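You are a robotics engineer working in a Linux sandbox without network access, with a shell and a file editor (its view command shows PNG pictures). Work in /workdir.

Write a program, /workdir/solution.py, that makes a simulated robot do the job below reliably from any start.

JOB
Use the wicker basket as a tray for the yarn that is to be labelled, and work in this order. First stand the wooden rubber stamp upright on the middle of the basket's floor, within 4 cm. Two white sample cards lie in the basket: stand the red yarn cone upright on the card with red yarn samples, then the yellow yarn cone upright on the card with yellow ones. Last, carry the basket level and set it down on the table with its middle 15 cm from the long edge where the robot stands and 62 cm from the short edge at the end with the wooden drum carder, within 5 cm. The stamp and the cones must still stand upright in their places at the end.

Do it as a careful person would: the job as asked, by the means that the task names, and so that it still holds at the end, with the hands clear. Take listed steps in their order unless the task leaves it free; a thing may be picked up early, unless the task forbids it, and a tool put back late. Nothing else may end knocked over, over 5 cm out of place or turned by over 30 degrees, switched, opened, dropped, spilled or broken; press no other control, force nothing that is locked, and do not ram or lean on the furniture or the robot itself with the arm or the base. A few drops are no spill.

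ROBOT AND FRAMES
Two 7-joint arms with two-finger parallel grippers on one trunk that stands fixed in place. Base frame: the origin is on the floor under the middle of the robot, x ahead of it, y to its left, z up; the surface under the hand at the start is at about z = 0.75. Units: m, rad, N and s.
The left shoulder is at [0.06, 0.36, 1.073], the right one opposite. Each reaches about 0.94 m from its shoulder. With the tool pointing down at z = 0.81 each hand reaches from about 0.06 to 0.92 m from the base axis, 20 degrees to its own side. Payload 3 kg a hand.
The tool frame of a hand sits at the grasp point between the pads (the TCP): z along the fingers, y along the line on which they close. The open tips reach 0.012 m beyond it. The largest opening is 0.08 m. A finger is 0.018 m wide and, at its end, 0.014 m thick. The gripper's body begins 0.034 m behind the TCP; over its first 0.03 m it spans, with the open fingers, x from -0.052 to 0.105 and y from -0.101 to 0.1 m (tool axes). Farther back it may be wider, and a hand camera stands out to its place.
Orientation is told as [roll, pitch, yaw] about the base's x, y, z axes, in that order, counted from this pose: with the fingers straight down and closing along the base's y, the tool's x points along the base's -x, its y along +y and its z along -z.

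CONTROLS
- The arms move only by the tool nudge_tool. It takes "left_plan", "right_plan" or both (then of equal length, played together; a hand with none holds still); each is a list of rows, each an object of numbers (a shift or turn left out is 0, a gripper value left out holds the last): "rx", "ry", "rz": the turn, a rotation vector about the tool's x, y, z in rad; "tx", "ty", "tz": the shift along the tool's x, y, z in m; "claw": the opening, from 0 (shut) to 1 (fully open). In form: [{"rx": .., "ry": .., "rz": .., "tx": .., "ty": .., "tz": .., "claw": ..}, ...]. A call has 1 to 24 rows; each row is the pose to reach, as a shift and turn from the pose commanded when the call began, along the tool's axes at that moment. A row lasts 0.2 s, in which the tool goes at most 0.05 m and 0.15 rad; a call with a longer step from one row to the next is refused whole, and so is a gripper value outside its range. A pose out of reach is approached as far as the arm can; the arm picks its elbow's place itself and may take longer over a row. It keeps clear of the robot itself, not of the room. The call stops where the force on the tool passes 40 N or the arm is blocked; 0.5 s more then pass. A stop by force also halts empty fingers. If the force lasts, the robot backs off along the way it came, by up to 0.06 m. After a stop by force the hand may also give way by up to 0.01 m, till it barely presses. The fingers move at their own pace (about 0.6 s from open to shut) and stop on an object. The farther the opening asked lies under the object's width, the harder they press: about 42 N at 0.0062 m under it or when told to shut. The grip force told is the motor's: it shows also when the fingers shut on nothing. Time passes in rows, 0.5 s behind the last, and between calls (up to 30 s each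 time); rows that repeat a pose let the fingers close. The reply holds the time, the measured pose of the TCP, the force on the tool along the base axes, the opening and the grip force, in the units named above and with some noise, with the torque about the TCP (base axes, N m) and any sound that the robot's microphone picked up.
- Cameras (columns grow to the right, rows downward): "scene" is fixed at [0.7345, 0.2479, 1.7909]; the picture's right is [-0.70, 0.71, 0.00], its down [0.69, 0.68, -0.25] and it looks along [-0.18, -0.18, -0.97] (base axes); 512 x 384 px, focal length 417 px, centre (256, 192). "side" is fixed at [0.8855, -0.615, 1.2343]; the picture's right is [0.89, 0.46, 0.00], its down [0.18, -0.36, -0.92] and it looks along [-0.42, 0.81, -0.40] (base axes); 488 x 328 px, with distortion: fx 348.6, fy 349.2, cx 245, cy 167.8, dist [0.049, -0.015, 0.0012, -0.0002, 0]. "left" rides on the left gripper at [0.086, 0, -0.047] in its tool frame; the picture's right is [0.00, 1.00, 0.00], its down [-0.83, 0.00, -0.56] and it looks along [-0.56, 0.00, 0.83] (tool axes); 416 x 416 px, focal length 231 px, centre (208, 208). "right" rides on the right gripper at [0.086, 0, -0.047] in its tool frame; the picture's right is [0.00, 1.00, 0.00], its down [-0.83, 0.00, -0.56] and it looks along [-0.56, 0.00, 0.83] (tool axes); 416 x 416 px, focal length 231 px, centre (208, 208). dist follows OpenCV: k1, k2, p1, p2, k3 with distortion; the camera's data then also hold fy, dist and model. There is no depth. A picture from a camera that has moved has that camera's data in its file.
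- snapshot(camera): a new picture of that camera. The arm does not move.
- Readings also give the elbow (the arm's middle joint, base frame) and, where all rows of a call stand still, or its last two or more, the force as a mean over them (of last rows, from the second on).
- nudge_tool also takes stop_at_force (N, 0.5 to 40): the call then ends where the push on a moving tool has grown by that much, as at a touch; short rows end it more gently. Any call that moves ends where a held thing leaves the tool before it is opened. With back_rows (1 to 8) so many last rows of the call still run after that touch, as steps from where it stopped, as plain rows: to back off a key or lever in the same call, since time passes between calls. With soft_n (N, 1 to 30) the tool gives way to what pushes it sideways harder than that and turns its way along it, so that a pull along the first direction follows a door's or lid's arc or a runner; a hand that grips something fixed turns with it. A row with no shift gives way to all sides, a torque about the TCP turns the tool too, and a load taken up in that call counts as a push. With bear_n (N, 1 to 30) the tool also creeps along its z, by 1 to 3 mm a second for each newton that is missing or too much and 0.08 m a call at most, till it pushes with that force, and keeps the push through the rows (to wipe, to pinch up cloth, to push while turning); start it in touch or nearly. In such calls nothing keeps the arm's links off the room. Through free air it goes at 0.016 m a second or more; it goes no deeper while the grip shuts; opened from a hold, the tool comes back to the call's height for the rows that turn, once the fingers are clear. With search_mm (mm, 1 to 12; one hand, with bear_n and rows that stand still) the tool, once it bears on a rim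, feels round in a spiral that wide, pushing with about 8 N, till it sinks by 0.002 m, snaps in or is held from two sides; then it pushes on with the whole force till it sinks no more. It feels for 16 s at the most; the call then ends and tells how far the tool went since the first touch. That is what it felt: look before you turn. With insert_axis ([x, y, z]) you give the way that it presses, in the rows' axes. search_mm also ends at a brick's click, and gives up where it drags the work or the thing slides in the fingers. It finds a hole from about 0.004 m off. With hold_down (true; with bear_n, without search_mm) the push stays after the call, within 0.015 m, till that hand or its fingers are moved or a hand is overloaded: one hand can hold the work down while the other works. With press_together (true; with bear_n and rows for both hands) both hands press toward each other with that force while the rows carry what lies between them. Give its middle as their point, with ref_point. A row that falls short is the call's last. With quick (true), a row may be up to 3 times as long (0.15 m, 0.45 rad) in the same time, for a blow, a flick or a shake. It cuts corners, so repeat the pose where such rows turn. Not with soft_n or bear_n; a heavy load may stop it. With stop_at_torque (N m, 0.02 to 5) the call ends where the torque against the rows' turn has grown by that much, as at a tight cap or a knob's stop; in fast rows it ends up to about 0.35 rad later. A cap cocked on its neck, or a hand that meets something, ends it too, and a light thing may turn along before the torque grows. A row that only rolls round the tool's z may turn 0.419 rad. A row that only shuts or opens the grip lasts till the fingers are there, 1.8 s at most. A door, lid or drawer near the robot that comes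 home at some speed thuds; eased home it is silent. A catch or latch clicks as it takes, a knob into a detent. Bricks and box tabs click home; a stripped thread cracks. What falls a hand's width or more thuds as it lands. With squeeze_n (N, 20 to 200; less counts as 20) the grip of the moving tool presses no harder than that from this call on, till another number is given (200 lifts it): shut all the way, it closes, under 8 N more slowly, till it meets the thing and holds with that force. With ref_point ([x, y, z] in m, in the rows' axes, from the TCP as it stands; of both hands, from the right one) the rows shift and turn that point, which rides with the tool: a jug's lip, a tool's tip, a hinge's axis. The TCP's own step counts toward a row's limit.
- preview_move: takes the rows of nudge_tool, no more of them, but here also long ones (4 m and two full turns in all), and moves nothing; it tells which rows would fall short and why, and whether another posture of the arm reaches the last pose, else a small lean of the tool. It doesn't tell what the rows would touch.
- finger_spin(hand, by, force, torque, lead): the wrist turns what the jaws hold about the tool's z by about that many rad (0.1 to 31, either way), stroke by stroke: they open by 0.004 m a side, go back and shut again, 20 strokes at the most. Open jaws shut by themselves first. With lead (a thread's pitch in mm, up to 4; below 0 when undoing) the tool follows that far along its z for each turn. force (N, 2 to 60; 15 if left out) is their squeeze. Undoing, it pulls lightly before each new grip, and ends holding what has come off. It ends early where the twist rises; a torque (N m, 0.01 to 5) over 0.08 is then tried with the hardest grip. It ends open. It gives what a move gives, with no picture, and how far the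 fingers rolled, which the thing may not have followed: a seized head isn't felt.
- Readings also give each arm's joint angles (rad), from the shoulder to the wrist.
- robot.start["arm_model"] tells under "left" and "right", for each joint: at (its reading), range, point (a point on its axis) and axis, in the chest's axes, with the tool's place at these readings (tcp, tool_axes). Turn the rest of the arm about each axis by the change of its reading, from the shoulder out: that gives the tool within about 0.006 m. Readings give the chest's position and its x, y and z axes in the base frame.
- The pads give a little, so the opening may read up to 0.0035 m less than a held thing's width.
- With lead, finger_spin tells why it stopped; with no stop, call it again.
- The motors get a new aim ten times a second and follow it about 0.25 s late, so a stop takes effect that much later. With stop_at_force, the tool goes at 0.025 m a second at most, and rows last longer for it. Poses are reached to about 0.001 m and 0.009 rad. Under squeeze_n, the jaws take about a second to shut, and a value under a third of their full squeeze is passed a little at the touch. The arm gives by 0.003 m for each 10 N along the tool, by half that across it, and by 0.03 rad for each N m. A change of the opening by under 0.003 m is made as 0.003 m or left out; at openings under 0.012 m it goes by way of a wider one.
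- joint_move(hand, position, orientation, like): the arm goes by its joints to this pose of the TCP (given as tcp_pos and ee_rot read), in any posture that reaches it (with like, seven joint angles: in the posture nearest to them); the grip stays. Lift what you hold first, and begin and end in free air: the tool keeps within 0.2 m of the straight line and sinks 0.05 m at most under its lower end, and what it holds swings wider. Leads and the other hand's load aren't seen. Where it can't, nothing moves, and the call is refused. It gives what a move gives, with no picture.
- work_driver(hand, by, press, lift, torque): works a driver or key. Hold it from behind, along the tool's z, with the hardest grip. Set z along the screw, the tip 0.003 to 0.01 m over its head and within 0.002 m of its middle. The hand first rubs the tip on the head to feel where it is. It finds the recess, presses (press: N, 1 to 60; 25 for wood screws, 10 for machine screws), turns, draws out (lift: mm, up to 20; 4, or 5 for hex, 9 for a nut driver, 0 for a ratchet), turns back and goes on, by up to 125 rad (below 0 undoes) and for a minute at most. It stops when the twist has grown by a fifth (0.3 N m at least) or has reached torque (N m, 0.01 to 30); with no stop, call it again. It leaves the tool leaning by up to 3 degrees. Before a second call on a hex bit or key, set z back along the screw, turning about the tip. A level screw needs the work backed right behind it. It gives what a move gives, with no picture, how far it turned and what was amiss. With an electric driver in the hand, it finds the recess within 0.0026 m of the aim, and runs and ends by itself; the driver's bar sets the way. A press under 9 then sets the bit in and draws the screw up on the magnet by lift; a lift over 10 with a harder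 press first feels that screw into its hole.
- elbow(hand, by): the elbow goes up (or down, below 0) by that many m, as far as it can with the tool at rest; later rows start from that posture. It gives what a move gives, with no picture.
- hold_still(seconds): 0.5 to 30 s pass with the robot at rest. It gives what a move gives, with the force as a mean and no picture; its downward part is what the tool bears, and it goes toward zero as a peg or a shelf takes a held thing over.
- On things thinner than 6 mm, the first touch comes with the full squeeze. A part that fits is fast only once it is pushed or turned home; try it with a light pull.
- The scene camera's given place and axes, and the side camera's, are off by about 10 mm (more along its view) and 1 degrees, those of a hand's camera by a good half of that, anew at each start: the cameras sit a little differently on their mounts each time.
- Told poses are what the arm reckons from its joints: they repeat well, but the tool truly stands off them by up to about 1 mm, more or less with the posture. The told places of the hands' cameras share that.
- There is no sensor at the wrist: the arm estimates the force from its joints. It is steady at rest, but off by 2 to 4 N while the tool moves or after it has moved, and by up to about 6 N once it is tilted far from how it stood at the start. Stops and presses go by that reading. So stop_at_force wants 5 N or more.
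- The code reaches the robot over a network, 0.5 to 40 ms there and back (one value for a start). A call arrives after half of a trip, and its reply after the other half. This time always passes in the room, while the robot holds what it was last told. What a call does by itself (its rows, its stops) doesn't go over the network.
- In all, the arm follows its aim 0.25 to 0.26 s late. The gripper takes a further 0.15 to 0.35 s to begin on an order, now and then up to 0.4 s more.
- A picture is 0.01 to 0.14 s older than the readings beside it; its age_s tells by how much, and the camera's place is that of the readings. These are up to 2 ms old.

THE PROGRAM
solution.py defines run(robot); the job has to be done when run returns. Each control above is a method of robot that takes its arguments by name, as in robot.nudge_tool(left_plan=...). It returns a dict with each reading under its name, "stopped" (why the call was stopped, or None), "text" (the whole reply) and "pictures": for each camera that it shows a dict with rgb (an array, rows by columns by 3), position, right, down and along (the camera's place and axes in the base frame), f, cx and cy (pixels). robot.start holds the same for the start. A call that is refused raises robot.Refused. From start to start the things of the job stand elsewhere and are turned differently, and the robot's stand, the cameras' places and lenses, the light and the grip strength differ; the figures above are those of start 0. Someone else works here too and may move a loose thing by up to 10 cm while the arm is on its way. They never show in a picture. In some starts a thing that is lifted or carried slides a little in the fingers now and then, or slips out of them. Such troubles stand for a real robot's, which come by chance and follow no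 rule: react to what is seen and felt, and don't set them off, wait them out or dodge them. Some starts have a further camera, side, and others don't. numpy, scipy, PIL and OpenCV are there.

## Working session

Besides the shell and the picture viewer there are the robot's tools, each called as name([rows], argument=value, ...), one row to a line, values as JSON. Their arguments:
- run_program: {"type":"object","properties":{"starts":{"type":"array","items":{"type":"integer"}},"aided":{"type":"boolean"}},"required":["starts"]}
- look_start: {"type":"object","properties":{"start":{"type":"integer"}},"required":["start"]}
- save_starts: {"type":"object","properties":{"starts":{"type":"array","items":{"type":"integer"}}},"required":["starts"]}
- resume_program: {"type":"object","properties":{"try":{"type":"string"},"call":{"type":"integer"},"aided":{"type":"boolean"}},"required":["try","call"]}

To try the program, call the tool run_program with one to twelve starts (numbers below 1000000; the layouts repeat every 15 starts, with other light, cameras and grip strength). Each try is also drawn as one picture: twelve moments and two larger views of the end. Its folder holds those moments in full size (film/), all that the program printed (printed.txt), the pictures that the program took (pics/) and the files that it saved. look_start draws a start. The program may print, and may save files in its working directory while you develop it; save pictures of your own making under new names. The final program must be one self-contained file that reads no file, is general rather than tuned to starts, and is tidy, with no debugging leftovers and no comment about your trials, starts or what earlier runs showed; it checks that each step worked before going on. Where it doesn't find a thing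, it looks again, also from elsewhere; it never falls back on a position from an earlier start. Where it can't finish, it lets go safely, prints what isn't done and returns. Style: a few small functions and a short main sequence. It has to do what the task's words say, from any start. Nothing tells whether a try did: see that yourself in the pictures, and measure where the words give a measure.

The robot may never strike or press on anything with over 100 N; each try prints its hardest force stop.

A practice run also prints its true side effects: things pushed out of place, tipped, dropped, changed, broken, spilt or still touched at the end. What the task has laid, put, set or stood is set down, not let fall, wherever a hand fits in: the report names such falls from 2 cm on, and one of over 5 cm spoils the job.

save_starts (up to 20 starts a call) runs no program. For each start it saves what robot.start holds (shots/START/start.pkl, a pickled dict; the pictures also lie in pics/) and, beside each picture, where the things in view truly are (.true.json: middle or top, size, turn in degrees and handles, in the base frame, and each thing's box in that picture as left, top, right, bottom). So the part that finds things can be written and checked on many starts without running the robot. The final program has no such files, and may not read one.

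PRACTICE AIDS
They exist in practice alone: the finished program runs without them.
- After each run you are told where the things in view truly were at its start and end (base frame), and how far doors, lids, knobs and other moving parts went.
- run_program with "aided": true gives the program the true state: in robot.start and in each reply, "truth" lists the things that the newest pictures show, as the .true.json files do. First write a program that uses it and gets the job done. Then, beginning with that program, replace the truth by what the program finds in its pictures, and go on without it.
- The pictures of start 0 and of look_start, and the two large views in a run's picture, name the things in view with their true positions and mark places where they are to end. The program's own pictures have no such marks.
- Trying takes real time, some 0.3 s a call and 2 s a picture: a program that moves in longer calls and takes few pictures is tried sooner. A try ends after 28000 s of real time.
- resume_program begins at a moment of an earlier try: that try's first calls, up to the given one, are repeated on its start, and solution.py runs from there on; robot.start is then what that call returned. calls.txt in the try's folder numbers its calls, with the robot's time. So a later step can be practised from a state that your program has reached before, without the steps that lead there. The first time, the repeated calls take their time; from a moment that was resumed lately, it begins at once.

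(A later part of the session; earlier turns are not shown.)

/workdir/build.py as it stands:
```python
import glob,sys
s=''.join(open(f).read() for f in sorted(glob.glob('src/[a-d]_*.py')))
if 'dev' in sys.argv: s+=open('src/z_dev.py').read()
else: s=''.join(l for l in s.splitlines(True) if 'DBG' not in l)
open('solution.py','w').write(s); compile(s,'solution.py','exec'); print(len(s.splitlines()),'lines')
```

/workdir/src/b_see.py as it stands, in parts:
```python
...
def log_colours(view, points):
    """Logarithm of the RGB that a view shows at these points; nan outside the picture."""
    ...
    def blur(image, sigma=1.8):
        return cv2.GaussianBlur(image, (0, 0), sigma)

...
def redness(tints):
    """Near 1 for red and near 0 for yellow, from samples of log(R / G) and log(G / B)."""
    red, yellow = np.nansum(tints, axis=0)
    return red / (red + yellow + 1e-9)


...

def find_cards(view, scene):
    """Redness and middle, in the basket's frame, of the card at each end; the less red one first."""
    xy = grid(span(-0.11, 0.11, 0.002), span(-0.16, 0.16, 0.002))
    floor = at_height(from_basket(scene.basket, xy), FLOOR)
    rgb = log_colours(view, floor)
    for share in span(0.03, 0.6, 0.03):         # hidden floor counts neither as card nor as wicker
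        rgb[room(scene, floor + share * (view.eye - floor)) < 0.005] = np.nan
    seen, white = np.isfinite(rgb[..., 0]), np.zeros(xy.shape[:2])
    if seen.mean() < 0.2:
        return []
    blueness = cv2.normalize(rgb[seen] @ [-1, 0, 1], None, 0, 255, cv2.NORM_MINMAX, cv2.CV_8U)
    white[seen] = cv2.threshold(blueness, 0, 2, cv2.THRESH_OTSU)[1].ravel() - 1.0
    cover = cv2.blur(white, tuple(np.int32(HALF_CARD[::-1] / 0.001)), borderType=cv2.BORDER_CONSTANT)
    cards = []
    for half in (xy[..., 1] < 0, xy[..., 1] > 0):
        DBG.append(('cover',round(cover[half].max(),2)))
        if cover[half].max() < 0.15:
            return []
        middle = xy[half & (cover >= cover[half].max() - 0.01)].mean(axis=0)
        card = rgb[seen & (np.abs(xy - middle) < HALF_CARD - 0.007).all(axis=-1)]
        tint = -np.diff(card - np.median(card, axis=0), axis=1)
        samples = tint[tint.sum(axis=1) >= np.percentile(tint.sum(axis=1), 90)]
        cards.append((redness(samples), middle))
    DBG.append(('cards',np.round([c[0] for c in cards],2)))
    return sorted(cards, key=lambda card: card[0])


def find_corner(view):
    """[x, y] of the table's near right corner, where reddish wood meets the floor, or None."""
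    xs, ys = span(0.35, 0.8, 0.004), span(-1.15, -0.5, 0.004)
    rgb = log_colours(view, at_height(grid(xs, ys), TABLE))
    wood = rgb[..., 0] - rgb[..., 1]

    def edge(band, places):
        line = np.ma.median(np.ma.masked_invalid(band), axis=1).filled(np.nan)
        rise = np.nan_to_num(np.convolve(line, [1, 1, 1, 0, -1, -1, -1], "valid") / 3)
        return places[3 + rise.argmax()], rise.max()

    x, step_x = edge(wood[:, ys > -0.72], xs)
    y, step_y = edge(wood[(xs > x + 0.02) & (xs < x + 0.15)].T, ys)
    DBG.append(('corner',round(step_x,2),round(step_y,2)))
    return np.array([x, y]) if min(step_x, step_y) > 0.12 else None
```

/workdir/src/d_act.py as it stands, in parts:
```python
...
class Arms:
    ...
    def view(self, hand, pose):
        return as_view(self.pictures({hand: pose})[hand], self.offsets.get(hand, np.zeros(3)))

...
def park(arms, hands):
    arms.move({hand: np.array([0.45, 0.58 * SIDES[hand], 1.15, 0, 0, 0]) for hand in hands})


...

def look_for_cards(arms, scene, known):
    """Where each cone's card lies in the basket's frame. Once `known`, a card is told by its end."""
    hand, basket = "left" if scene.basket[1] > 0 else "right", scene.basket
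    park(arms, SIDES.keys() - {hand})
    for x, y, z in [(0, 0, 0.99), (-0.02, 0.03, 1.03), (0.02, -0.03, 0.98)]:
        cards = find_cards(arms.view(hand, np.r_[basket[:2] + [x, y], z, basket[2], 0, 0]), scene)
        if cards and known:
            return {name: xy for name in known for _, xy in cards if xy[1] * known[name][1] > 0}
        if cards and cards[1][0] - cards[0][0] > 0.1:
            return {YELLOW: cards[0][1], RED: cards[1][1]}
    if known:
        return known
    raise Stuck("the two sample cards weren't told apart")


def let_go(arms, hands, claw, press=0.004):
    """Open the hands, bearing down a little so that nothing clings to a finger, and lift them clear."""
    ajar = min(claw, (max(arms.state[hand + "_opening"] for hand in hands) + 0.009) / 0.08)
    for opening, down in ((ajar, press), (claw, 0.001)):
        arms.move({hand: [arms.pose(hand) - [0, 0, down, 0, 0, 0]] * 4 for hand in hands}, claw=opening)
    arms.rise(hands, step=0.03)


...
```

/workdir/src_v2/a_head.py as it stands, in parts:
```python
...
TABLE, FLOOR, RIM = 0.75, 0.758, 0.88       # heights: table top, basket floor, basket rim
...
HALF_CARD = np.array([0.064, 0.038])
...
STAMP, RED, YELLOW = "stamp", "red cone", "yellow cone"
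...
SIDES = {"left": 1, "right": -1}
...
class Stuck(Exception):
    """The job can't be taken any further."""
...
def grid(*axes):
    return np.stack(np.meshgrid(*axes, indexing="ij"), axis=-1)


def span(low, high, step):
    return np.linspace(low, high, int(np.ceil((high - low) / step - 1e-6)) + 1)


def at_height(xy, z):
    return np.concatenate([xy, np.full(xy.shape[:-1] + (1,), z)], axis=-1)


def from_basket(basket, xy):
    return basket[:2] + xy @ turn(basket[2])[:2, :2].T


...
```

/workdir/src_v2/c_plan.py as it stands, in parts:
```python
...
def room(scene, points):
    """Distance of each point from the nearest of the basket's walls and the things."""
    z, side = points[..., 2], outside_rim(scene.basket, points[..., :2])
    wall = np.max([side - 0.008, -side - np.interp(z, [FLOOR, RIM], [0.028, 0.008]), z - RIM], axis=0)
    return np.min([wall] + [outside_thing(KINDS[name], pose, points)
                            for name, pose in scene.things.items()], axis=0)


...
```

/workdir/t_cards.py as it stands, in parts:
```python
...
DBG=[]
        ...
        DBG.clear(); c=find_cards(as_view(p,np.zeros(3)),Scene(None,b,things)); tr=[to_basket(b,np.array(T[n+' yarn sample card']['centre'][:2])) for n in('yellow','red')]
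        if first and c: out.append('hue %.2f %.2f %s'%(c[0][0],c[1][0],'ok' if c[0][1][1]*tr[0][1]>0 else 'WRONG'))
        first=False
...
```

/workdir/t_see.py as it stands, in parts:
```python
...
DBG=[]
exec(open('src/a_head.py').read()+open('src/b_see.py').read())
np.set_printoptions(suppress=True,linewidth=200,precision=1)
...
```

```bash
cd /workdir && python3 - <<'E'
s=open('src/b_see.py').read()
old=s[s.index('def find_cards'):s.index('def find_corner')]
new='''def find_cards(view, scene):
    """Redness and middle, in the basket's frame, of each card in open view; the less red one first."""
    xy = grid(span(-0.11, 0.11, 0.002), span(-0.16, 0.16, 0.002))
    floor = at_height(from_basket(scene.basket, xy), FLOOR)
    rgb = log_colours(view, floor)
    for share in span(0.03, 0.6, 0.03):         # hidden floor counts neither as card nor as wicker
        rgb[room(scene, floor + share * (view.eye - floor)) < 0.005] = np.nan
    seen, white = np.isfinite(rgb[..., 0]), np.zeros(xy.shape[:2])
    if seen.mean() < 0.2:
        return []
    blueness = cv2.normalize(rgb[seen] @ [-1, 0, 1], None, 0, 255, cv2.NORM_MINMAX, cv2.CV_8U)
    white[seen] = cv2.threshold(blueness, 0, 2, cv2.THRESH_OTSU)[1].ravel() - 1.0
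    cover = cv2.blur(white, tuple(np.int32(HALF_CARD[::-1] / 0.001)), borderType=cv2.BORDER_CONSTANT)
    cards = []
    for half in (xy[..., 1] < 0, xy[..., 1] > 0):
        DBG.append(('cover',round(cover[half].max(),2)))
        if cover[half].max() > 0.6:
            middle = xy[half & (cover >= cover[half].max() - 0.01)].mean(axis=0)
            card = rgb[seen & (np.abs(xy - middle) < HALF_CARD - 0.007).all(axis=-1)]
            tint = -np.diff(card - np.median(card, axis=0), axis=1)
            samples = tint[tint.sum(axis=1) >= np.percentile(tint.sum(axis=1), 90)]
            cards.append((redness(samples), middle))
    DBG.append(('cards',np.round([c[0] for c in cards],2)))
    return sorted(cards, key=lambda card: card[0])


'''
open('src/b_see.py','w').write(s.replace(old,new))
s=open('src/d_act.py').read()
old=s[s.index('def look_for_cards'):s.index('def let_go')]
new='''def look_for_cards(arms, scene, known):
    """Where each cone's card lies in the basket's frame; a hidden one lies where it was last seen."""
    hand, basket = "left" if scene.basket[1] > 0 else "right", scene.basket
    park(arms, SIDES.keys() - {hand})
    for x, y, z in [(0, 0, 0.99), (-0.02, 0.03, 1.03), (0.02, -0.03, 0.98)]:
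        cards = find_cards(arms.view(hand, np.r_[basket[:2] + [x, y], z, basket[2], 0, 0]), scene)
        if known:
            same_end = {name: xy for name in known for _, xy in cards if xy[1] * known[name][1] > 0}
            return {**known, **same_end}
        if len(cards) == 2 and cards[1][0] - cards[0][0] > 0.1:
            return {YELLOW: cards[0][1], RED: cards[1][1]}
    raise Stuck("the two sample cards weren't told apart")


'''
open('src/d_act.py','w').write(s.replace(old,new))
s=open('t_cards.py').read()
s=s.replace("if first and c:","if first and len(c)==2:")
open('t_cards.py','w').write(s)
E
timeout 500 python3 t_cards.py 049_; diff <(sed -n '/^def run/,$p' src_v2/d_act.py) <(sed -n '/^def run/,$p' src/d_act.py)
```

```text
049_start324 hue 0.40 0.61 ok [7 9 c0.87] [7 9 c0.86] [7 8 c0.88] [7 c0.33] [7 c0.34] [ c0.34] [ c0.30] [16 c0.35] [ c0.28] [ c0.37] [ c0.31] [ c0.34]
049_start325 hue 0.34 0.56 ok [6 3 c0.82] [5 3 c0.82] [7 4 c0.84] [6 c0.14] [ c0.23] [ c0.25]
049_start326 hue 0.32 0.73 ok [7 8 c0.91] [6 7 c0.91] [7 7 c0.91] [7 c0.22] [ c0.33] [ c0.29]
049_start327 hue 0.39 0.73 ok [7 6 c0.91] [7 6 c0.89] [6 6 c0.92] [7 c0.32] [ c0.24] [ c0.22]
049_start328 hue 0.31 0.74 ok [4 8 c0.88] [4 8 c0.86] [4 9 c0.86] [4 c0.21] [ c0.31] [ c0.28]
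049_start329 hue 0.43 0.72 ok [10 8 c0.89] [10 8 c0.87] [10 8 c0.88] [11 c0.30] [ c0.24] [ c0.30]
049_start330 hue 0.37 0.63 ok [3 6 c0.81] [4 4 c0.80] [4 5 c0.79] [4 c0.33] [ c0.28] [ c0.30]
049_start331 hue 0.42 0.67 ok [5 6 c0.84] [5 6 c0.84] [5 6 c0.83] [5 c0.35] [ c0.30] [ c0.29]
049_start332 hue 0.49 0.66 ok [4 2 c0.90] [4 4 c0.91] [4 4 c0.92] [4 3 c0.95] [4 c0.39] [3 c0.39] [ c0.33] [ c0.34]
049_start333 hue 0.37 0.85 ok [8 9 c0.95] [8 9 c0.95] [8 10 c0.95] [8 c0.27] [7 c0.25] [ c0.31] [ c0.34]
049_start334 hue 0.35 0.70 ok [16 10 c0.88] [16 10 c0.86] [17 10 c0.87] [16 c0.23] [ c0.28] [ c0.28]
049_start335 hue 0.36 0.70 ok [4 6 c0.90] [4 6 c0.91] [4 c0.11] [ c0.23] [ c0.25]
3c3
<     arms, placed, done, misses = Arms(robot), [], [], 0
---
>     arms, cards, placed, done, misses = Arms(robot), {}, [], [], 0
5,7c5
<         scene = survey(arms, look_for_corner(arms))
<         goal = scene.corner + FROM_CORNER
<         places = {STAMP: np.zeros(2), **look_for_cards(arms, scene.basket)}
---
>         corner = look_for_corner(arms)
8a7,10
>             scene = survey(arms, corner, first=misses)
>             cards = look_for_cards(arms, scene, cards)
>             places = {STAMP: np.zeros(2), **cards}
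>             done = still_standing(scene, places, placed)
14,15c16,17
<                 elif np.linalg.norm(scene.basket[:2] - goal) > 0.025:
<                     carry_basket(arms, scene.basket, goal)
---
>                 elif np.linalg.norm(corner + FROM_CORNER - scene.basket[:2]) > 0.025:
>                     carry_basket(arms, scene.basket, corner + FROM_CORNER)
18c20
<                     return
---
>                     break
25,27c27,28
<             scene = survey(arms, scene.corner, first=misses)
<             done = still_standing(scene, places, placed)
<         raise Stuck("too many tries")
---
>         else:
>             raise Stuck("too many tries")
29d29
<         arms.rise(SIDES)
31a32,33
>     arms.rise(SIDES)
>     park(arms, SIDES)
```

```bash
cd /workdir && for r in 332 333; do grep '^>>\|^The\|^Look\|left the tool' runs/049_start$r/out.txt | grep -v 'carry_way\|mount\|look_for_cards' | cut -c1-330; echo; done
```

```text
>> look_for_corner [] [ 0.529 -0.903] ('corner', (0.31), (0.47)) cpu 0.0
>> survey [] (array([0.718, 0.305, 0.085]), {'stamp': array([ 0.701, -0.357,  0.75 ,  0.   ,  0.   ]), 'red cone': array([ 0.738, -0.109,  0.75 ,  0.   ,  0.   ]), 'yellow cone': array([ 0.587, -0.229,  0.75 ,  0.   ,  0.   ])}) ('basket', (0.75)) ('cone', (0.48)) ('cone', (0.46)) ('knob', (0.81)) ('hue', (0.26), (0.67)) cpu 4.3
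>> plan_move [] ('right', array([ 0.701, -0.357,  0.794,  0.26 ,  0.   ,  0.   ]), array([ 0.634, -0.05 ,  0.794,  0.26 ,  0.   ,  0.   ]))  cpu 1.8
>> pick_up ['right', 'stamp'] [ 0.697 -0.355  0.75   0.     0.   ] ('knob', (0.82)) cpu 1.9
>> move_thing ['stamp'] False  cpu 4.0
>> survey [] (array([0.718, 0.305, 0.084]), {'stamp': array([ 0.635, -0.048,  0.75 ,  0.   ,  0.   ]), 'red cone': array([ 0.738, -0.108,  0.75 ,  0.   ,  0.   ]), 'yellow cone': array([ 0.588, -0.231,  0.75 ,  0.   ,  0.   ])}) ('basket', (0.78)) ('cone', (0.53)) ('cone', (0.5)) ('knob', (0.69)) ('hue', (0.26), (0.65)) cpu 3.6
>> plan_move [] ('left', array([ 0.635, -0.048,  0.794, -0.614,  0.   ,  0.   ]), array([ 0.718,  0.305,  0.802, -0.614,  0.   ,  0.   ]))  cpu 0.1
>> pick_up ['left', 'stamp'] [ 0.638 -0.05   0.75   0.     0.   ] ('knob', (0.7)) cpu 1.6
>> move_thing ['stamp'] True  cpu 2.0
>> survey [] (array([0.718, 0.305, 0.089]), {'stamp': array([0.718, 0.301, 0.758, 0.   , 0.   ]), 'red cone': array([ 0.736, -0.109,  0.75 ,  0.   ,  0.   ]), 'yellow cone': array([ 0.586, -0.23 ,  0.75 ,  0.   ,  0.   ])}) ('basket', (0.75)) ('cone', (0.49)) ('cone', (0.47)) ('knob', (0.78)) ('hue', (0.26), (0.67)) cpu 2.5
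>> plan_move [] ('left', array([ 0.736, -0.109,  0.872, -0.784,  0.349,  0.   ]), array([ 0.729,  0.212,  0.88 , -0.784,  0.349,  0.   ]))  cpu 0.8
>> pick_up ['left', 'red cone'] [ 0.738 -0.11   0.75   0.     0.   ] ('cone', (0.55)) cpu 1.9
   #112 150.9 rows 17  [('l', [0.7341, 0.0391, 0.9947], [-0.4, -0.9, -1.4], 0.0101)] stopped in row 8 (left hand): the held thing left the tool; the commanded pose is now the measured one 
The red cone slipped out of the fingers.
>> move_thing ['red cone'] False  cpu 2.9
>> survey [] (array([0.718, 0.304, 0.085]), {'stamp': array([0.717, 0.302, 0.758, 0.   , 0.   ]), 'red cone': array([0.733, 0.021, 0.75 , 0.   , 0.   ]), 'yellow cone': array([ 0.587, -0.23 ,  0.75 ,  0.   ,  0.   ])}) ('basket', (0.76)) ('cone', (0.56)) ('cone', (0.49)) ('knob', (0.78)) ('hue', (0.26), (0.59)) cpu 2.6
>> plan_move [] ('left', array([ 0.733,  0.021,  0.872, -0.439,  0.   ,  0.   ]), array([ 0.729,  0.212,  0.88 , -0.788,  0.   ,  0.   ]))  cpu 1.4
>> pick_up ['left', 'red cone'] [0.736 0.019 0.75  0.    0.   ] ('cone', (0.56)) cpu 2.0
>> move_thing ['red cone'] True  cpu 3.6
>> survey [] (array([0.719, 0.304, 0.083]), {'stamp': array([0.718, 0.301, 0.758, 0.   , 0.   ]), 'red cone': array([0.733, 0.211, 0.758, 0.   , 0.   ]), 'yellow cone': array([ 0.587, -0.23 ,  0.75 ,  0.   ,  0.   ])}) ('basket', (0.76)) ('cone', (0.52)) ('cone', (0.5)) ('knob', (0.81)) ('hue', (0.26), (0.59)) cpu 3.0
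>> plan_move [] ('left', array([ 0.587, -0.23 ,  0.872, -0.266,  0.175,  0.   ]), array([0.713, 0.4  , 0.88 , 1.131, 0.175, 0.   ]))  cpu 1.2
>> pick_up ['left', 'yellow cone'] [ 0.589 -0.229  0.75   0.     0.   ] ('cone', (0.58)) cpu 2.3
   #187 242.5 rows 20  [('l', [0.6478, -0.0453, 0.9295], [-1.5, 0.3, -1.2], 0.0)] stopped in row 8 (left hand): the held thing left the tool; the commanded pose is now the measured one 
The yellow cone slipped out of the fingers.
>> move_thing ['yellow cone'] False  cpu 4.2
>> survey [] (array([0.718, 0.305, 0.084]), {'stamp': array([0.717, 0.301, 0.758, 0.   , 0.   ]), 'red cone': array([0.733, 0.211, 0.758, 0.   , 0.   ]), 'yellow cone': array([ 0.624, -0.145,  0.75 ,  0.   ,  0.   ])}) ('basket', (0.74)) ('cone', (0.56)) ('cone', (0.48)) ('knob', (0.81)) ('hue', (0.35), (0.59)) cpu 4.3
>> plan_move [] ('left', array([ 0.624, -0.145,  0.872, -0.788,  0.   ,  0.   ]), array([ 0.713,  0.4  ,  0.88 , -0.788,  0.   ,  0.   ]))  cpu 1.4
>> pick_up ['left', 'yellow cone'] [ 0.626 -0.144  0.75   0.     0.   ] ('cone', (0.56)) cpu 2.0
>> move_thing ['yellow cone'] True  cpu 4.0
>> survey [] (array([0.718, 0.304, 0.084]), {'stamp': array([0.72 , 0.301, 0.758, 0.   , 0.   ]), 'red cone': array([0.734, 0.211, 0.758, 0.   , 0.   ]), 'yellow cone': array([0.717, 0.397, 0.758, 0.   , 0.   ])}) ('basket', (0.77)) ('cone', (0.47)) ('cone', (0.47)) ('knob', (0.76)) ('hue', (0.35), (0.59)) cpu 3.2
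>> take_basket [] [0.719 0.307 0.095] ('basket', (0.65)) cpu 3.0
>> carry_basket [] None  cpu 3.2
>> survey [] (array([ 0.68 , -0.281,  0.01 ]), {'stamp': array([ 0.676, -0.286,  0.758,  0.   ,  0.   ]), 'red cone': array([ 0.684, -0.377,  0.758,  0.   ,  0.   ]), 'yellow cone': array([ 0.683, -0.187,  0.758,  0.   ,  0.   ])}) ('basket', (0.72)) ('cone', (0.52)) ('cone', (0.46)) ('knob', (0.72)) ('hue', (0.35), (0.58)) cpu 

>> look_for_corner [] [ 0.489 -0.799] ('corner', (0.26), (0.41)) cpu 0.0
>> survey [] (array([0.613, 0.372, 0.182]), {'stamp': array([ 0.659, -0.181,  0.75 ,  0.   ,  0.   ]), 'red cone': array([0.676, 0.019, 0.75 , 0.   , 0.   ]), 'yellow cone': array([ 0.552, -0.077,  0.75 ,  0.   ,  0.   ])}) ('basket', (0.69)) ('cone', (0.6)) ('cone', (0.55)) ('knob', (0.44)) ('hue', (0.32), (0.55)) cpu 3.6
>> plan_move [] ('right', array([ 0.659, -0.181,  0.794,  0.182,  0.   ,  0.   ]), array([ 0.554, -0.225,  0.794,  0.706,  0.   ,  0.   ]))  cpu 2.2
>> pick_up ['right', 'stamp'] [ 0.656 -0.178  0.75   0.     0.   ] ('knob', (0.7)) cpu 2.1
>> move_thing ['stamp'] False  cpu 4.5
>> survey [] (array([0.614, 0.371, 0.178]), {'stamp': array([ 0.552, -0.232,  0.75 ,  0.   ,  0.   ]), 'red cone': array([0.676, 0.016, 0.75 , 0.   , 0.   ]), 'yellow cone': array([ 0.55 , -0.078,  0.75 ,  0.   ,  0.   ])}) ('basket', (0.7)) ('cone', (0.61)) ('cone', (0.55)) ('knob', (0.72)) ('hue', (0.32), (0.56)) cpu 3.6
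>> plan_move [] ('left', array([ 0.552, -0.232,  0.794, -0.52 ,  0.   ,  0.   ]), array([ 0.614,  0.371,  0.802, -0.52 ,  0.   ,  0.   ]))  cpu 0.1
>> pick_up ['left', 'stamp'] [ 0.558 -0.226  0.75   0.     0.   ] ('knob', (0.74)) cpu 1.9
>> move_thing ['stamp'] True  cpu 2.3
>> survey [] (array([0.614, 0.372, 0.175]), {'stamp': array([0.618, 0.381, 0.758, 0.   , 0.   ]), 'red cone': array([0.676, 0.016, 0.75 , 0.   , 0.   ]), 'yellow cone': array([ 0.552, -0.077,  0.75 ,  0.   ,  0.   ])}) ('basket', (0.61)) ('cone', (0.54)) ('cone', (0.55)) ('knob', (0.69)) ('hue', (0.32), (0.56)) cpu 4.1
>> plan_move [] ('left', array([ 0.676,  0.016,  0.872, -0.698,  0.   ,  0.   ]), array([ 0.599,  0.464,  0.88 , -0.698,  0.   ,  0.   ]))  cpu 1.5
>> pick_up ['left', 'red cone'] [0.675 0.017 0.75  0.    0.   ] ('cone', (0.57)) cpu 1.9
>> move_thing ['red cone'] True  cpu 3.7
>> survey [] (array([0.614, 0.371, 0.176]), {'stamp': array([0.618, 0.379, 0.758, 0.   , 0.   ]), 'red cone': array([0.6  , 0.468, 0.758, 0.   , 0.   ]), 'yellow cone': array([ 0.551, -0.077,  0.75 ,  0.   ,  0.   ])}) ('basket', (0.73)) ('cone', (0.58)) ('cone', (0.4)) ('knob', (0.7)) ('hue', (0.32), (0.6)) cpu 2.5
>> plan_move [] ('left', array([ 0.551, -0.077,  0.872, -0.697,  0.   ,  0.   ]), array([ 0.631,  0.279,  0.88 , -0.697,  0.   ,  0.   ]))  cpu 1.0
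>> pick_up ['left', 'yellow cone'] [ 0.553 -0.075  0.75   0.     0.   ] ('cone', (0.58)) cpu 1.9
   #152 199.9 rows 18  [('l', [0.5789, -0.0194, 0.9301], [0.3, 1.7, 1.0], 0.0348)] stopped in row 4 (left hand): the held thing left the tool; the commanded pose is now the measured one 
The yellow cone slipped out of the fingers.
>> move_thing ['yellow cone'] False  cpu 3.2
>> survey [] (array([0.613, 0.371, 0.188]), {'stamp': array([0.618, 0.379, 0.758, 0.   , 0.   ]), 'red cone': array([0.6  , 0.468, 0.758, 0.   , 0.   ]), 'yellow cone': array([ 0.555, -0.076,  0.75 ,  0.   ,  0.   ])}) ('basket', (0.7)) ('cone', (0.61)) ('cone', (0.41)) ('knob', (0.69)) ('hue', (0.32), (0.6)) cpu 3.8
>> plan_move [] ('left', array([ 0.555, -0.076,  0.872, -0.685,  0.   ,  0.   ]), array([ 0.631,  0.279,  0.88 , -0.685,  0.   ,  0.   ]))  cpu 1.3
>> pick_up ['left', 'yellow cone'] [ 0.556 -0.073  0.75   0.     0.   ] ('cone', (0.61)) cpu 1.7
>> move_thing ['yellow cone'] True  cpu 3.2
>> survey [] (array([0.614, 0.37 , 0.178]), {'stamp': array([0.618, 0.379, 0.758, 0.   , 0.   ]), 'red cone': array([0.599, 0.467, 0.758, 0.   , 0.   ]), 'yellow cone': array([0.634, 0.281, 0.758, 0.   , 0.   ])}) ('basket', (0.72)) ('cone', (0.54)) ('cone', (0.45)) ('knob', (0.68)) ('hue', (0.24), (0.59)) cpu 2.6
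>> take_basket [] [0.613 0.369 0.162] ('basket', (0.67)) cpu 3.9
>> carry_basket [] None  cpu 4.0
>> survey [] (array([ 0.634, -0.179,  0.002]), {'stamp': array([ 0.641, -0.176,  0.758,  0.   ,  0.   ]), 'red cone': array([ 0.638, -0.08 ,  0.758,  0.   ,  0.   ]), 'yellow cone': array([ 0.639, -0.271,  0.758,  0.   ,  0.   ])}) ('basket', (0.72)) ('cone', (0.49)) ('cone', (0.46)) ('knob', (0.44)) ('hue', (0.28), (0.6)) cpu 2
```

```bash
cd /workdir && python3 build.py && awk 'length>105{print FILENAME": "FNR": "length}' solution.py; grep -n 'DBG\|truth\|open(' solution.py; python3 -m pyflakes solution.py 2>&1 | head; python3 - <<'E'
import ast,re
s=open('solution.py').read(); t=ast.parse(s)
names=[n.name for n in ast.walk(t) if isinstance(n,(ast.FunctionDef,ast.ClassDef))]+[x.id for n in t.body if isinstance(n,ast.Assign) for tg in n.targets for x in ast.walk(tg) if isinstance(x,ast.Name)]
print([n for n in names if len(re.findall(r'\b'+n+r'\b',s))<2])
E
```

```text
759 lines
python3.13: No module named pyflakes
['run', '__init__']
```

run_program(starts=[336,337,338,339,340,341,342,343,344,345,346,347])

```text
start 336: the program ran to its end; ended at 229 s after 193 calls; force stops 0; side effects: none; picture: runs/050_start336/film.png
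truly, at the start (base frame, m): rubber stamp middle [0.647, -0.157, 0.789], turned 147.0 degrees; wicker basket middle [0.602, 0.307, 0.815], turned 87.0 degrees; red yarn cone middle [0.735, -0.011, 0.825], turned -157.0 degrees; red yarn sample card middle [0.606, 0.402, 0.759], turned -3.0 degrees; yellow yarn cone middle [0.616, -0.036, 0.825], turned -135.0 degrees; yellow yarn sample card middle [0.598, 0.212, 0.759], turned -3.0 degrees; pine table front strip top [0.62, 0.15, 0.75], turned -90.0 degrees; wide shed stick middle [0.795, -0.235, 0.754], turned -90.0 degrees
truly, at the end (base frame, m): rubber stamp middle [0.631, -0.185, 0.797], turned 139.0 degrees; wicker basket middle [0.629, -0.19, 0.815], turned 90.0 degrees; red yarn cone middle [0.63, -0.093, 0.833], turned -174.0 degrees; red yarn sample card middle [0.629, -0.094, 0.759], turned 0.0 degrees; yellow yarn cone middle [0.633, -0.278, 0.833], turned -132.0 degrees; yellow yarn sample card middle [0.63, -0.283, 0.759], turned 0.0 degrees; pine table front strip top [0.62, 0.15, 0.75], turned -90.0 degrees
truly, parts that move: warp beam turns from 0 (shut) to -14 (open) degrees: -0 at the start, -0 to -0 on the way, -0 at the end; warp beam wing nut turns from 0 (shut) to 180 (open) degrees: 0 at the start, 0 to 0 on the way, 0 at the end; row counter reset key slides from 0 (shut) to 2 (open) mm: -0 at the start, -0 to -0 on the way, -0 at the end; row counter count key slides from 0 (shut) to 2 (open) mm: -0 at the start, -0 to -0 on the way, -0 at the end
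Done: the loaded basket stands in its place.

start 337: the program ran to its end; ended at 444 s after 379 calls; force stops 0; side effects: none; picture: runs/050_start337/film.png
truly, at the start (base frame, m): rubber stamp middle [0.711, -0.134, 0.789], turned 134.0 degrees; wicker basket middle [0.636, 0.3, 0.815], turned -94.0 degrees; red yarn cone middle [0.734, -0.033, 0.825], turned -115.0 degrees; red yarn sample card middle [0.629, 0.205, 0.759], turned 176.0 degrees; yellow yarn cone middle [0.598, -0.006, 0.825], turned 41.0 degrees; yellow yarn sample card middle [0.643, 0.395, 0.759], turned 176.0 degrees; pine table front strip top [0.62, 0.1, 0.75], turned -90.0 degrees
truly, at the end (base frame, m): rubber stamp middle [0.645, -0.211, 0.797], turned 136.0 degrees; wicker basket middle [0.641, -0.218, 0.815], turned -90.0 degrees; red yarn cone middle [0.64, -0.303, 0.833], turned -112.0 degrees; red yarn sample card middle [0.641, -0.315, 0.759], turned 180.0 degrees; yellow yarn cone middle [0.642, -0.119, 0.833], turned 49.0 degrees; yellow yarn sample card middle [0.641, -0.125, 0.759], turned -180.0 degrees; pine table front strip top [0.62, 0.1, 0.75], turned -90.0 degrees
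truly, parts that move: warp beam turns from 0 (shut) to -14 (open) degrees: -0 at the start, -0 to -0 on the way, -0 at the end; warp beam wing nut turns from 0 (shut) to 180 (open) degrees: 0 at the start, 0 to 0 on the way, 0 at the end; row counter count key slides from 0 (shut) to 2 (open) mm: -0 at the start, -0 to -0 on the way, -0 at the end; row counter reset key slides from 0 (shut) to 2 (open) mm: -0 at the start, -0 to -0 on the way, -0 at the end
The red cone slipped out of the fingers.
The yellow cone slipped out of the fingers.
The yellow cone slipped out of the fingers.
The yellow cone slipped out of the fingers.
Done: the loaded basket stands in its place.

start 338: the program ran to its end; ended at 243 s after 194 calls; force stops 0; side effects: none; picture: runs/050_start338/film.png
truly, at the start (base frame, m): rubber stamp middle [0.587, -0.171, 0.789], turned -159.0 degrees; wicker basket middle [0.628, 0.457, 0.815], turned -88.0 degrees; red yarn cone middle [0.706, -0.055, 0.825], turned 13.0 degrees; red yarn sample card middle [0.631, 0.362, 0.759], turned -178.0 degrees; yellow yarn cone middle [0.551, -0.07, 0.825], turned -49.0 degrees; yellow yarn sample card middle [0.625, 0.552, 0.759], turned -178.0 degrees; pine table front strip top [0.62, 0.1, 0.75], turned -90.0 degrees
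truly, at the end (base frame, m): rubber stamp middle [0.635, -0.226, 0.797], turned -172.0 degrees; wicker basket middle [0.635, -0.227, 0.815], turned -90.0 degrees; red yarn cone middle [0.639, -0.316, 0.833], turned 12.0 degrees; red yarn sample card middle [0.635, -0.32, 0.759], turned -180.0 degrees; yellow yarn cone middle [0.64, -0.127, 0.833], turned -51.0 degrees; yellow yarn sample card middle [0.636, -0.129, 0.759], turned 179.0 degrees; pine table front strip top [0.62, 0.1, 0.75], turned -90.0 degrees
truly, parts that move: warp beam turns from 0 (shut) to -14 (open) degrees: -0 at the start, -0 to -0 on the way, -0 at the end; warp beam wing nut turns from 0 (shut) to 180 (open) degrees: 0 at the start, 0 to 0 on the way, 0 at the end; row counter reset key slides from 0 (shut) to 2 (open) mm: -0 at the start, -0 to -0 on the way, -0 at the end; row counter count key slides from 0 (shut) to 2 (open) mm: -0 at the start, -0 to -0 on the way, -0 at the end
Done: the loaded basket stands in its place.

start 339: the program ran to its end; ended at 324 s after 267 calls; force stops 0; side effects: none; picture: runs/050_start339/film.png
truly, at the start (base frame, m): rubber stamp middle [0.629, -0.253, 0.789], turned -34.0 degrees; wicker basket middle [0.69, 0.2, 0.815], turned -90.0 degrees; red yarn cone middle [0.776, -0.092, 0.825], turned 28.0 degrees; red yarn sample card middle [0.69, 0.105, 0.759], turned 180.0 degrees; yellow yarn cone middle [0.586, -0.09, 0.825], turned 83.0 degrees; yellow yarn sample card middle [0.69, 0.295, 0.759], turned 180.0 degrees; pine table front strip top [0.67, 0.05, 0.75], turned -90.0 degrees; wide shed stick middle [0.845, -0.335, 0.754], turned -90.0 degrees
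truly, at the end (base frame, m): rubber stamp middle [0.686, -0.281, 0.797], turned -31.0 degrees; wicker basket middle [0.682, -0.278, 0.815], turned -90.0 degrees; red yarn cone middle [0.687, -0.375, 0.833], turned 27.0 degrees; red yarn sample card middle [0.682, -0.373, 0.759], turned 180.0 degrees; yellow yarn cone middle [0.685, -0.186, 0.833], turned 94.0 degrees; yellow yarn sample card middle [0.682, -0.185, 0.759], turned -178.0 degrees; pine table front strip top [0.67, 0.05, 0.75], turned -90.0 degrees
truly, parts that move: warp beam turns from 0 (shut) to -14 (open) degrees: -0 at the start, -0 to -0 on the way, -0 at the end; warp beam wing nut turns from 0 (shut) to 180 (open) degrees: 0 at the start, 0 to 0 on the way, 0 at the end; row counter reset key slides from 0 (shut) to 2 (open) mm: -0 at the start, -0 to -0 on the way, -0 at the end; row counter count key slides from 0 (shut) to 2 (open) mm: -0 at the start, -0 to -0 on the way, -0 at the end
The yellow cone slipped out of the fingers.
Done: the loaded basket stands in its place.

start 340: the program ran to its end; ended at 288 s after 230 calls; force stops 0; side effects: none; picture: runs/050_start340/film.png
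truly, at the start (base frame, m): rubber stamp middle [0.724, -0.265, 0.789], turned 103.0 degrees; wicker basket middle [0.771, 0.302, 0.815], turned 95.0 degrees; red yarn cone middle [0.767, -0.046, 0.825], turned -49.0 degrees; red yarn sample card middle [0.763, 0.397, 0.759], turned 5.0 degrees; yellow yarn cone middle [0.635, -0.15, 0.825], turned 20.0 degrees; yellow yarn sample card middle [0.779, 0.207, 0.759], turned 5.0 degrees; pine table front strip top [0.72, 0.1, 0.75], turned -90.0 degrees
truly, at the end (base frame, m): rubber stamp middle [0.733, -0.24, 0.797], turned 139.0 degrees; wicker basket middle [0.73, -0.237, 0.815], turned 91.0 degrees; red yarn cone middle [0.729, -0.145, 0.833], turned -4.0 degrees; red yarn sample card middle [0.728, -0.14, 0.759], turned 1.0 degrees; yellow yarn cone middle [0.734, -0.336, 0.833], turned 15.0 degrees; yellow yarn sample card middle [0.731, -0.336, 0.759], turned 2.0 degrees; pine table front strip top [0.72, 0.1, 0.75], turned -90.0 degrees
truly, parts that move: warp beam turns from 0 (shut) to -14 (open) degrees: -0 at the start, -0 to -0 on the way, -0 at the end; warp beam wing nut turns from 0 (shut) to 180 (open) degrees: 0 at the start, 0 to 0 on the way, 0 at the end; row counter count key slides from 0 (shut) to 2 (open) mm: -0 at the start, -0 to -0 on the way, -0 at the end; row counter reset key slides from 0 (shut) to 2 (open) mm: -0 at the start, -0 to -0 on the way, -0 at the end
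Done: the loaded basket stands in its place.

start 341: the program ran to its end; ended at 381 s after 304 calls; force stops 0; side effects: none; picture: runs/050_start341/film.png
truly, at the start (base frame, m): rubber stamp middle [0.61, -0.332, 0.789], turned 87.0 degrees; wicker basket middle [0.679, 0.304, 0.815], turned 91.0 degrees; red yarn cone middle [0.735, -0.102, 0.825], turned -73.0 degrees; red yarn sample card middle [0.678, 0.399, 0.759], turned 1.0 degrees; yellow yarn cone middle [0.581, -0.19, 0.825], turned -155.0 degrees; yellow yarn sample card middle [0.68, 0.209, 0.759], turned 1.0 degrees; pine table front strip top [0.67, 0.05, 0.75], turned -90.0 degrees
truly, at the end (base frame, m): rubber stamp middle [0.694, -0.277, 0.797], turned 66.0 degrees; wicker basket middle [0.692, -0.274, 0.815], turned 90.0 degrees; red yarn cone middle [0.693, -0.179, 0.833], turned -59.0 degrees; red yarn sample card middle [0.692, -0.178, 0.759], turned -1.0 degrees; yellow yarn cone middle [0.694, -0.371, 0.833], turned -153.0 degrees; yellow yarn sample card middle [0.692, -0.369, 0.759], turned 0.0 degrees; pine table front strip top [0.67, 0.05, 0.75], turned -90.0 degrees
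truly, parts that move: warp beam wing nut turns from 0 (shut) to 180 (open) degrees: 0 at the start, 0 to 0 on the way, 0 at the end; row counter count key slides from 0 (shut) to 2 (open) mm: -0 at the start, -0 to -0 on the way, -0 at the end; warp beam turns from 0 (shut) to -14 (open) degrees: -0 at the start, -0 to -0 on the way, -0 at the end; row counter reset key slides from 0 (shut) to 2 (open) mm: -0 at the start, -0 to -0 on the way, -0 at the end
The red cone slipped out of the fingers.
The red cone slipped out of the fingers.
Done: the loaded basket stands in its place.

start 342: the program ran to its end; ended at 285 s after 231 calls; force stops 0; side effects: none; picture: runs/050_start342/film.png
truly, at the start (base frame, m): rubber stamp middle [0.727, -0.18, 0.789], turned -4.0 degrees; wicker basket middle [0.656, 0.383, 0.815], turned 96.0 degrees; red yarn cone middle [0.759, 0.062, 0.825], turned -74.0 degrees; red yarn sample card middle [0.646, 0.477, 0.759], turned 6.0 degrees; yellow yarn cone middle [0.645, -0.012, 0.825], turned 31.0 degrees; yellow yarn sample card middle [0.667, 0.288, 0.759], turned 6.0 degrees; pine table front strip top [0.67, 0.1, 0.75], turned -90.0 degrees
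truly, at the end (base frame, m): rubber stamp middle [0.689, -0.225, 0.797], turned -15.0 degrees; wicker basket middle [0.687, -0.225, 0.815], turned 91.0 degrees; red yarn cone middle [0.687, -0.131, 0.833], turned -99.0 degrees; red yarn sample card middle [0.686, -0.131, 0.759], turned -1.0 degrees; yellow yarn cone middle [0.691, -0.319, 0.833], turned 26.0 degrees; yellow yarn sample card middle [0.687, -0.32, 0.759], turned 1.0 degrees; pine table front strip top [0.67, 0.1, 0.75], turned -90.0 degrees
truly, parts that move: row counter reset key slides from 0 (shut) to 2 (open) mm: -0 at the start, -0 to -0 on the way, -0 at the end; row counter count key slides from 0 (shut) to 2 (open) mm: -0 at the start, -0 to -0 on the way, -0 at the end; warp beam wing nut turns from 0 (shut) to 180 (open) degrees: 0 at the start, 0 to 0 on the way, 0 at the end; warp beam turns from 0 (shut) to -14 (open) degrees: -0 at the start, -0 to -0 on the way, -0 at the end
Done: the loaded basket stands in its place.

start 343: the program ran to its end; ended at 280 s after 231 calls; force stops 0; side effects: none; picture: runs/050_start343/film.png
truly, at the start (base frame, m): rubber stamp middle [0.601, -0.248, 0.789], turned 46.0 degrees; wicker basket middle [0.62, 0.251, 0.815], turned 98.0 degrees; red yarn cone middle [0.667, -0.076, 0.825], turned -68.0 degrees; red yarn sample card middle [0.607, 0.345, 0.759], turned 8.0 degrees; yellow yarn cone middle [0.552, -0.059, 0.825], turned -50.0 degrees; yellow yarn sample card middle [0.633, 0.157, 0.759], turned 8.0 degrees; pine table front strip top [0.62, 0.05, 0.75], turned -90.0 degrees; wide shed stick middle [0.795, -0.335, 0.754], turned -90.0 degrees
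truly, at the end (base frame, m): rubber stamp middle [0.651, -0.266, 0.797], turned 39.0 degrees; wicker basket middle [0.647, -0.267, 0.815], turned 90.0 degrees; red yarn cone middle [0.651, -0.167, 0.833], turned -76.0 degrees; red yarn sample card middle [0.648, -0.17, 0.759], turned 0.0 degrees; yellow yarn cone middle [0.649, -0.358, 0.833], turned -58.0 degrees; yellow yarn sample card middle [0.646, -0.361, 0.759], turned -1.0 degrees; pine table front strip top [0.62, 0.05, 0.75], turned -90.0 degrees
truly, parts that move: warp beam wing nut turns from 0 (shut) to 180 (open) degrees: 0 at the start, 0 to 0 on the way, 0 at the end; row counter reset key slides from 0 (shut) to 2 (open) mm: -0 at the start, -0 to -0 on the way, -0 at the end; warp beam turns from 0 (shut) to -14 (open) degrees: -0 at the start, -0 to -0 on the way, -0 at the end; row counter count key slides from 0 (shut) to 2 (open) mm: -0 at the start, -0 to -0 on the way, -0 at the end
Done: the loaded basket stands in its place.

start 344: the program ran to its end; ended at 282 s after 231 calls; force stops 0; side effects: none; picture: runs/050_start344/film.png
truly, at the start (base frame, m): rubber stamp middle [0.689, -0.245, 0.789], turned -142.0 degrees; wicker basket middle [0.686, 0.289, 0.815], turned -94.0 degrees; red yarn cone middle [0.733, 0.0, 0.825], turned -22.0 degrees; red yarn sample card middle [0.68, 0.194, 0.759], turned 176.0 degrees; yellow yarn cone middle [0.623, -0.15, 0.825], turned -74.0 degrees; yellow yarn sample card middle [0.692, 0.384, 0.759], turned 176.0 degrees; pine table front strip top [0.67, 0.1, 0.75], turned -90.0 degrees
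truly, at the end (base frame, m): rubber stamp middle [0.683, -0.226, 0.797], turned -168.0 degrees; wicker basket middle [0.681, -0.231, 0.815], turned -89.0 degrees; red yarn cone middle [0.685, -0.318, 0.833], turned -38.0 degrees; red yarn sample card middle [0.682, -0.324, 0.759], turned -179.0 degrees; yellow yarn cone middle [0.683, -0.133, 0.833], turned -69.0 degrees; yellow yarn sample card middle [0.68, -0.136, 0.759], turned -178.0 degrees; pine table front strip top [0.67, 0.1, 0.75], turned -90.0 degrees
truly, parts that move: warp beam turns from 0 (shut) to -14 (open) degrees: -0 at the start, -0 to -0 on the way, -0 at the end; warp beam wing nut turns from 0 (shut) to 180 (open) degrees: 0 at the start, 0 to 0 on the way, 0 at the end; row counter reset key slides from 0 (shut) to 2 (open) mm: -0 at the start, -0 to -0 on the way, -0 at the end; row counter count key slides from 0 (shut) to 2 (open) mm: -0 at the start, -0 to -0 on the way, -0 at the end
Done: the loaded basket stands in its place.

start 345: the program ran to its end; ended at 282 s after 230 calls; force stops 0; side effects: none; picture: runs/050_start345/film.png
truly, at the start (base frame, m): rubber stamp middle [0.732, -0.18, 0.789], turned 39.0 degrees; wicker basket middle [0.69, 0.3, 0.815], turned -90.0 degrees; red yarn cone middle [0.762, -0.071, 0.825], turned -86.0 degrees; red yarn sample card middle [0.69, 0.205, 0.759], turned 180.0 degrees; yellow yarn cone middle [0.606, -0.095, 0.825], turned 97.0 degrees; yellow yarn sample card middle [0.69, 0.395, 0.759], turned 180.0 degrees; pine table front strip top [0.67, 0.15, 0.75], turned -90.0 degrees
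truly, at the end (base frame, m): rubber stamp middle [0.686, -0.178, 0.797], turned 17.0 degrees; wicker basket middle [0.684, -0.178, 0.815], turned -90.0 degrees; red yarn cone middle [0.687, -0.27, 0.833], turned -86.0 degrees; red yarn sample card middle [0.685, -0.271, 0.759], turned -180.0 degrees; yellow yarn cone middle [0.687, -0.083, 0.833], turned 97.0 degrees; yellow yarn sample card middle [0.685, -0.082, 0.759], turned -180.0 degrees; pine table front strip top [0.67, 0.15, 0.75], turned -90.0 degrees
truly, parts that move: warp beam turns from 0 (shut) to -14 (open) degrees: -0 at the start, -0 to -0 on the way, -0 at the end; warp beam wing nut turns from 0 (shut) to 180 (open) degrees: 0 at the start, 0 to 0 on the way, 0 at the end; row counter reset key slides from 0 (shut) to 2 (open) mm: -0 at the start, -0 to -0 on the way, -0 at the end; row counter count key slides from 0 (shut) to 2 (open) mm: -0 at the start, -0 to -0 on the way, -0 at the end
Done: the loaded basket stands in its place.

start 346: the program ran to its end; ended at 407 s after 342 calls; force stops 0; side effects: none; picture: runs/050_start346/film.png
truly, at the start (base frame, m): rubber stamp middle [0.642, -0.22, 0.789], turned -152.0 degrees; wicker basket middle [0.64, 0.3, 0.815], turned -90.0 degrees; red yarn cone middle [0.726, -0.009, 0.825], turned -116.0 degrees; red yarn sample card middle [0.64, 0.205, 0.759], turned 180.0 degrees; yellow yarn cone middle [0.549, -0.102, 0.825], turned 70.0 degrees; yellow yarn sample card middle [0.64, 0.395, 0.759], turned 180.0 degrees; pine table front strip top [0.62, 0.15, 0.75], turned -90.0 degrees
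truly, at the end (base frame, m): rubber stamp middle [0.638, -0.185, 0.797], turned -133.0 degrees; wicker basket middle [0.636, -0.186, 0.815], turned -90.0 degrees; red yarn cone middle [0.639, -0.278, 0.833], turned -120.0 degrees; red yarn sample card middle [0.636, -0.28, 0.759], turned -180.0 degrees; yellow yarn cone middle [0.638, -0.089, 0.833], turned 42.0 degrees; yellow yarn sample card middle [0.636, -0.09, 0.759], turned 180.0 degrees; pine table front strip top [0.62, 0.15, 0.75], turned -90.0 degrees
truly, parts that move: warp beam turns from 0 (shut) to -14 (open) degrees: -0 at the start, -0 to -0 on the way, -0 at the end; warp beam wing nut turns from 0 (shut) to 180 (open) degrees: 0 at the start, 0 to 0 on the way, 0 at the end; row counter reset key slides from 0 (shut) to 2 (open) mm: -0 at the start, -0 to -0 on the way, -0 at the end; row counter count key slides from 0 (shut) to 2 (open) mm: -0 at the start, -0 to -0 on the way, -0 at the end
The red cone slipped out of the fingers.
The yellow cone slipped out of the fingers.
The yellow cone slipped out of the fingers.
Done: the loaded basket stands in its place.

start 347: the program ran to its end; ended at 445 s after 378 calls; force stops 0; side effects: none; picture: runs/050_start347/film.png
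truly, at the start (base frame, m): rubber stamp middle [0.699, -0.354, 0.789], turned -105.0 degrees; wicker basket middle [0.718, 0.304, 0.815], turned -85.0 degrees; red yarn cone middle [0.739, -0.111, 0.825], turned 49.0 degrees; red yarn sample card middle [0.726, 0.209, 0.759], turned -175.0 degrees; yellow yarn cone middle [0.589, -0.231, 0.825], turned -62.0 degrees; yellow yarn sample card middle [0.71, 0.399, 0.759], turned -175.0 degrees; pine table front strip top [0.67, 0.05, 0.75], turned -90.0 degrees
truly, at the end (base frame, m): rubber stamp middle [0.684, -0.276, 0.797], turned -107.0 degrees; wicker basket middle [0.684, -0.279, 0.815], turned -90.0 degrees; red yarn cone middle [0.689, -0.371, 0.833], turned 44.0 degrees; red yarn sample card middle [0.685, -0.372, 0.759], turned 180.0 degrees; yellow yarn cone middle [0.691, -0.183, 0.833], turned -41.0 degrees; yellow yarn sample card middle [0.685, -0.182, 0.759], turned 180.0 degrees; pine table front strip top [0.67, 0.05, 0.75], turned -90.0 degrees
truly, parts that move: row counter reset key slides from 0 (shut) to 2 (open) mm: -0 at the start, -0 to -0 on the way, -0 at the end; warp beam wing nut turns from 0 (shut) to 180 (open) degrees: 0 at the start, 0 to 0 on the way, 0 at the end; row counter count key slides from 0 (shut) to 2 (open) mm: -0 at the start, -0 to -0 on the way, -0 at the end; warp beam turns from 0 (shut) to -14 (open) degrees: -0 at the start, -0 to -0 on the way, -0 at the end
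The red cone slipped out of the fingers.
The yellow cone slipped out of the fingers.
The yellow cone slipped out of the fingers.
The yellow cone slipped out of the fingers.
Done: the loaded basket stands in its place.
```

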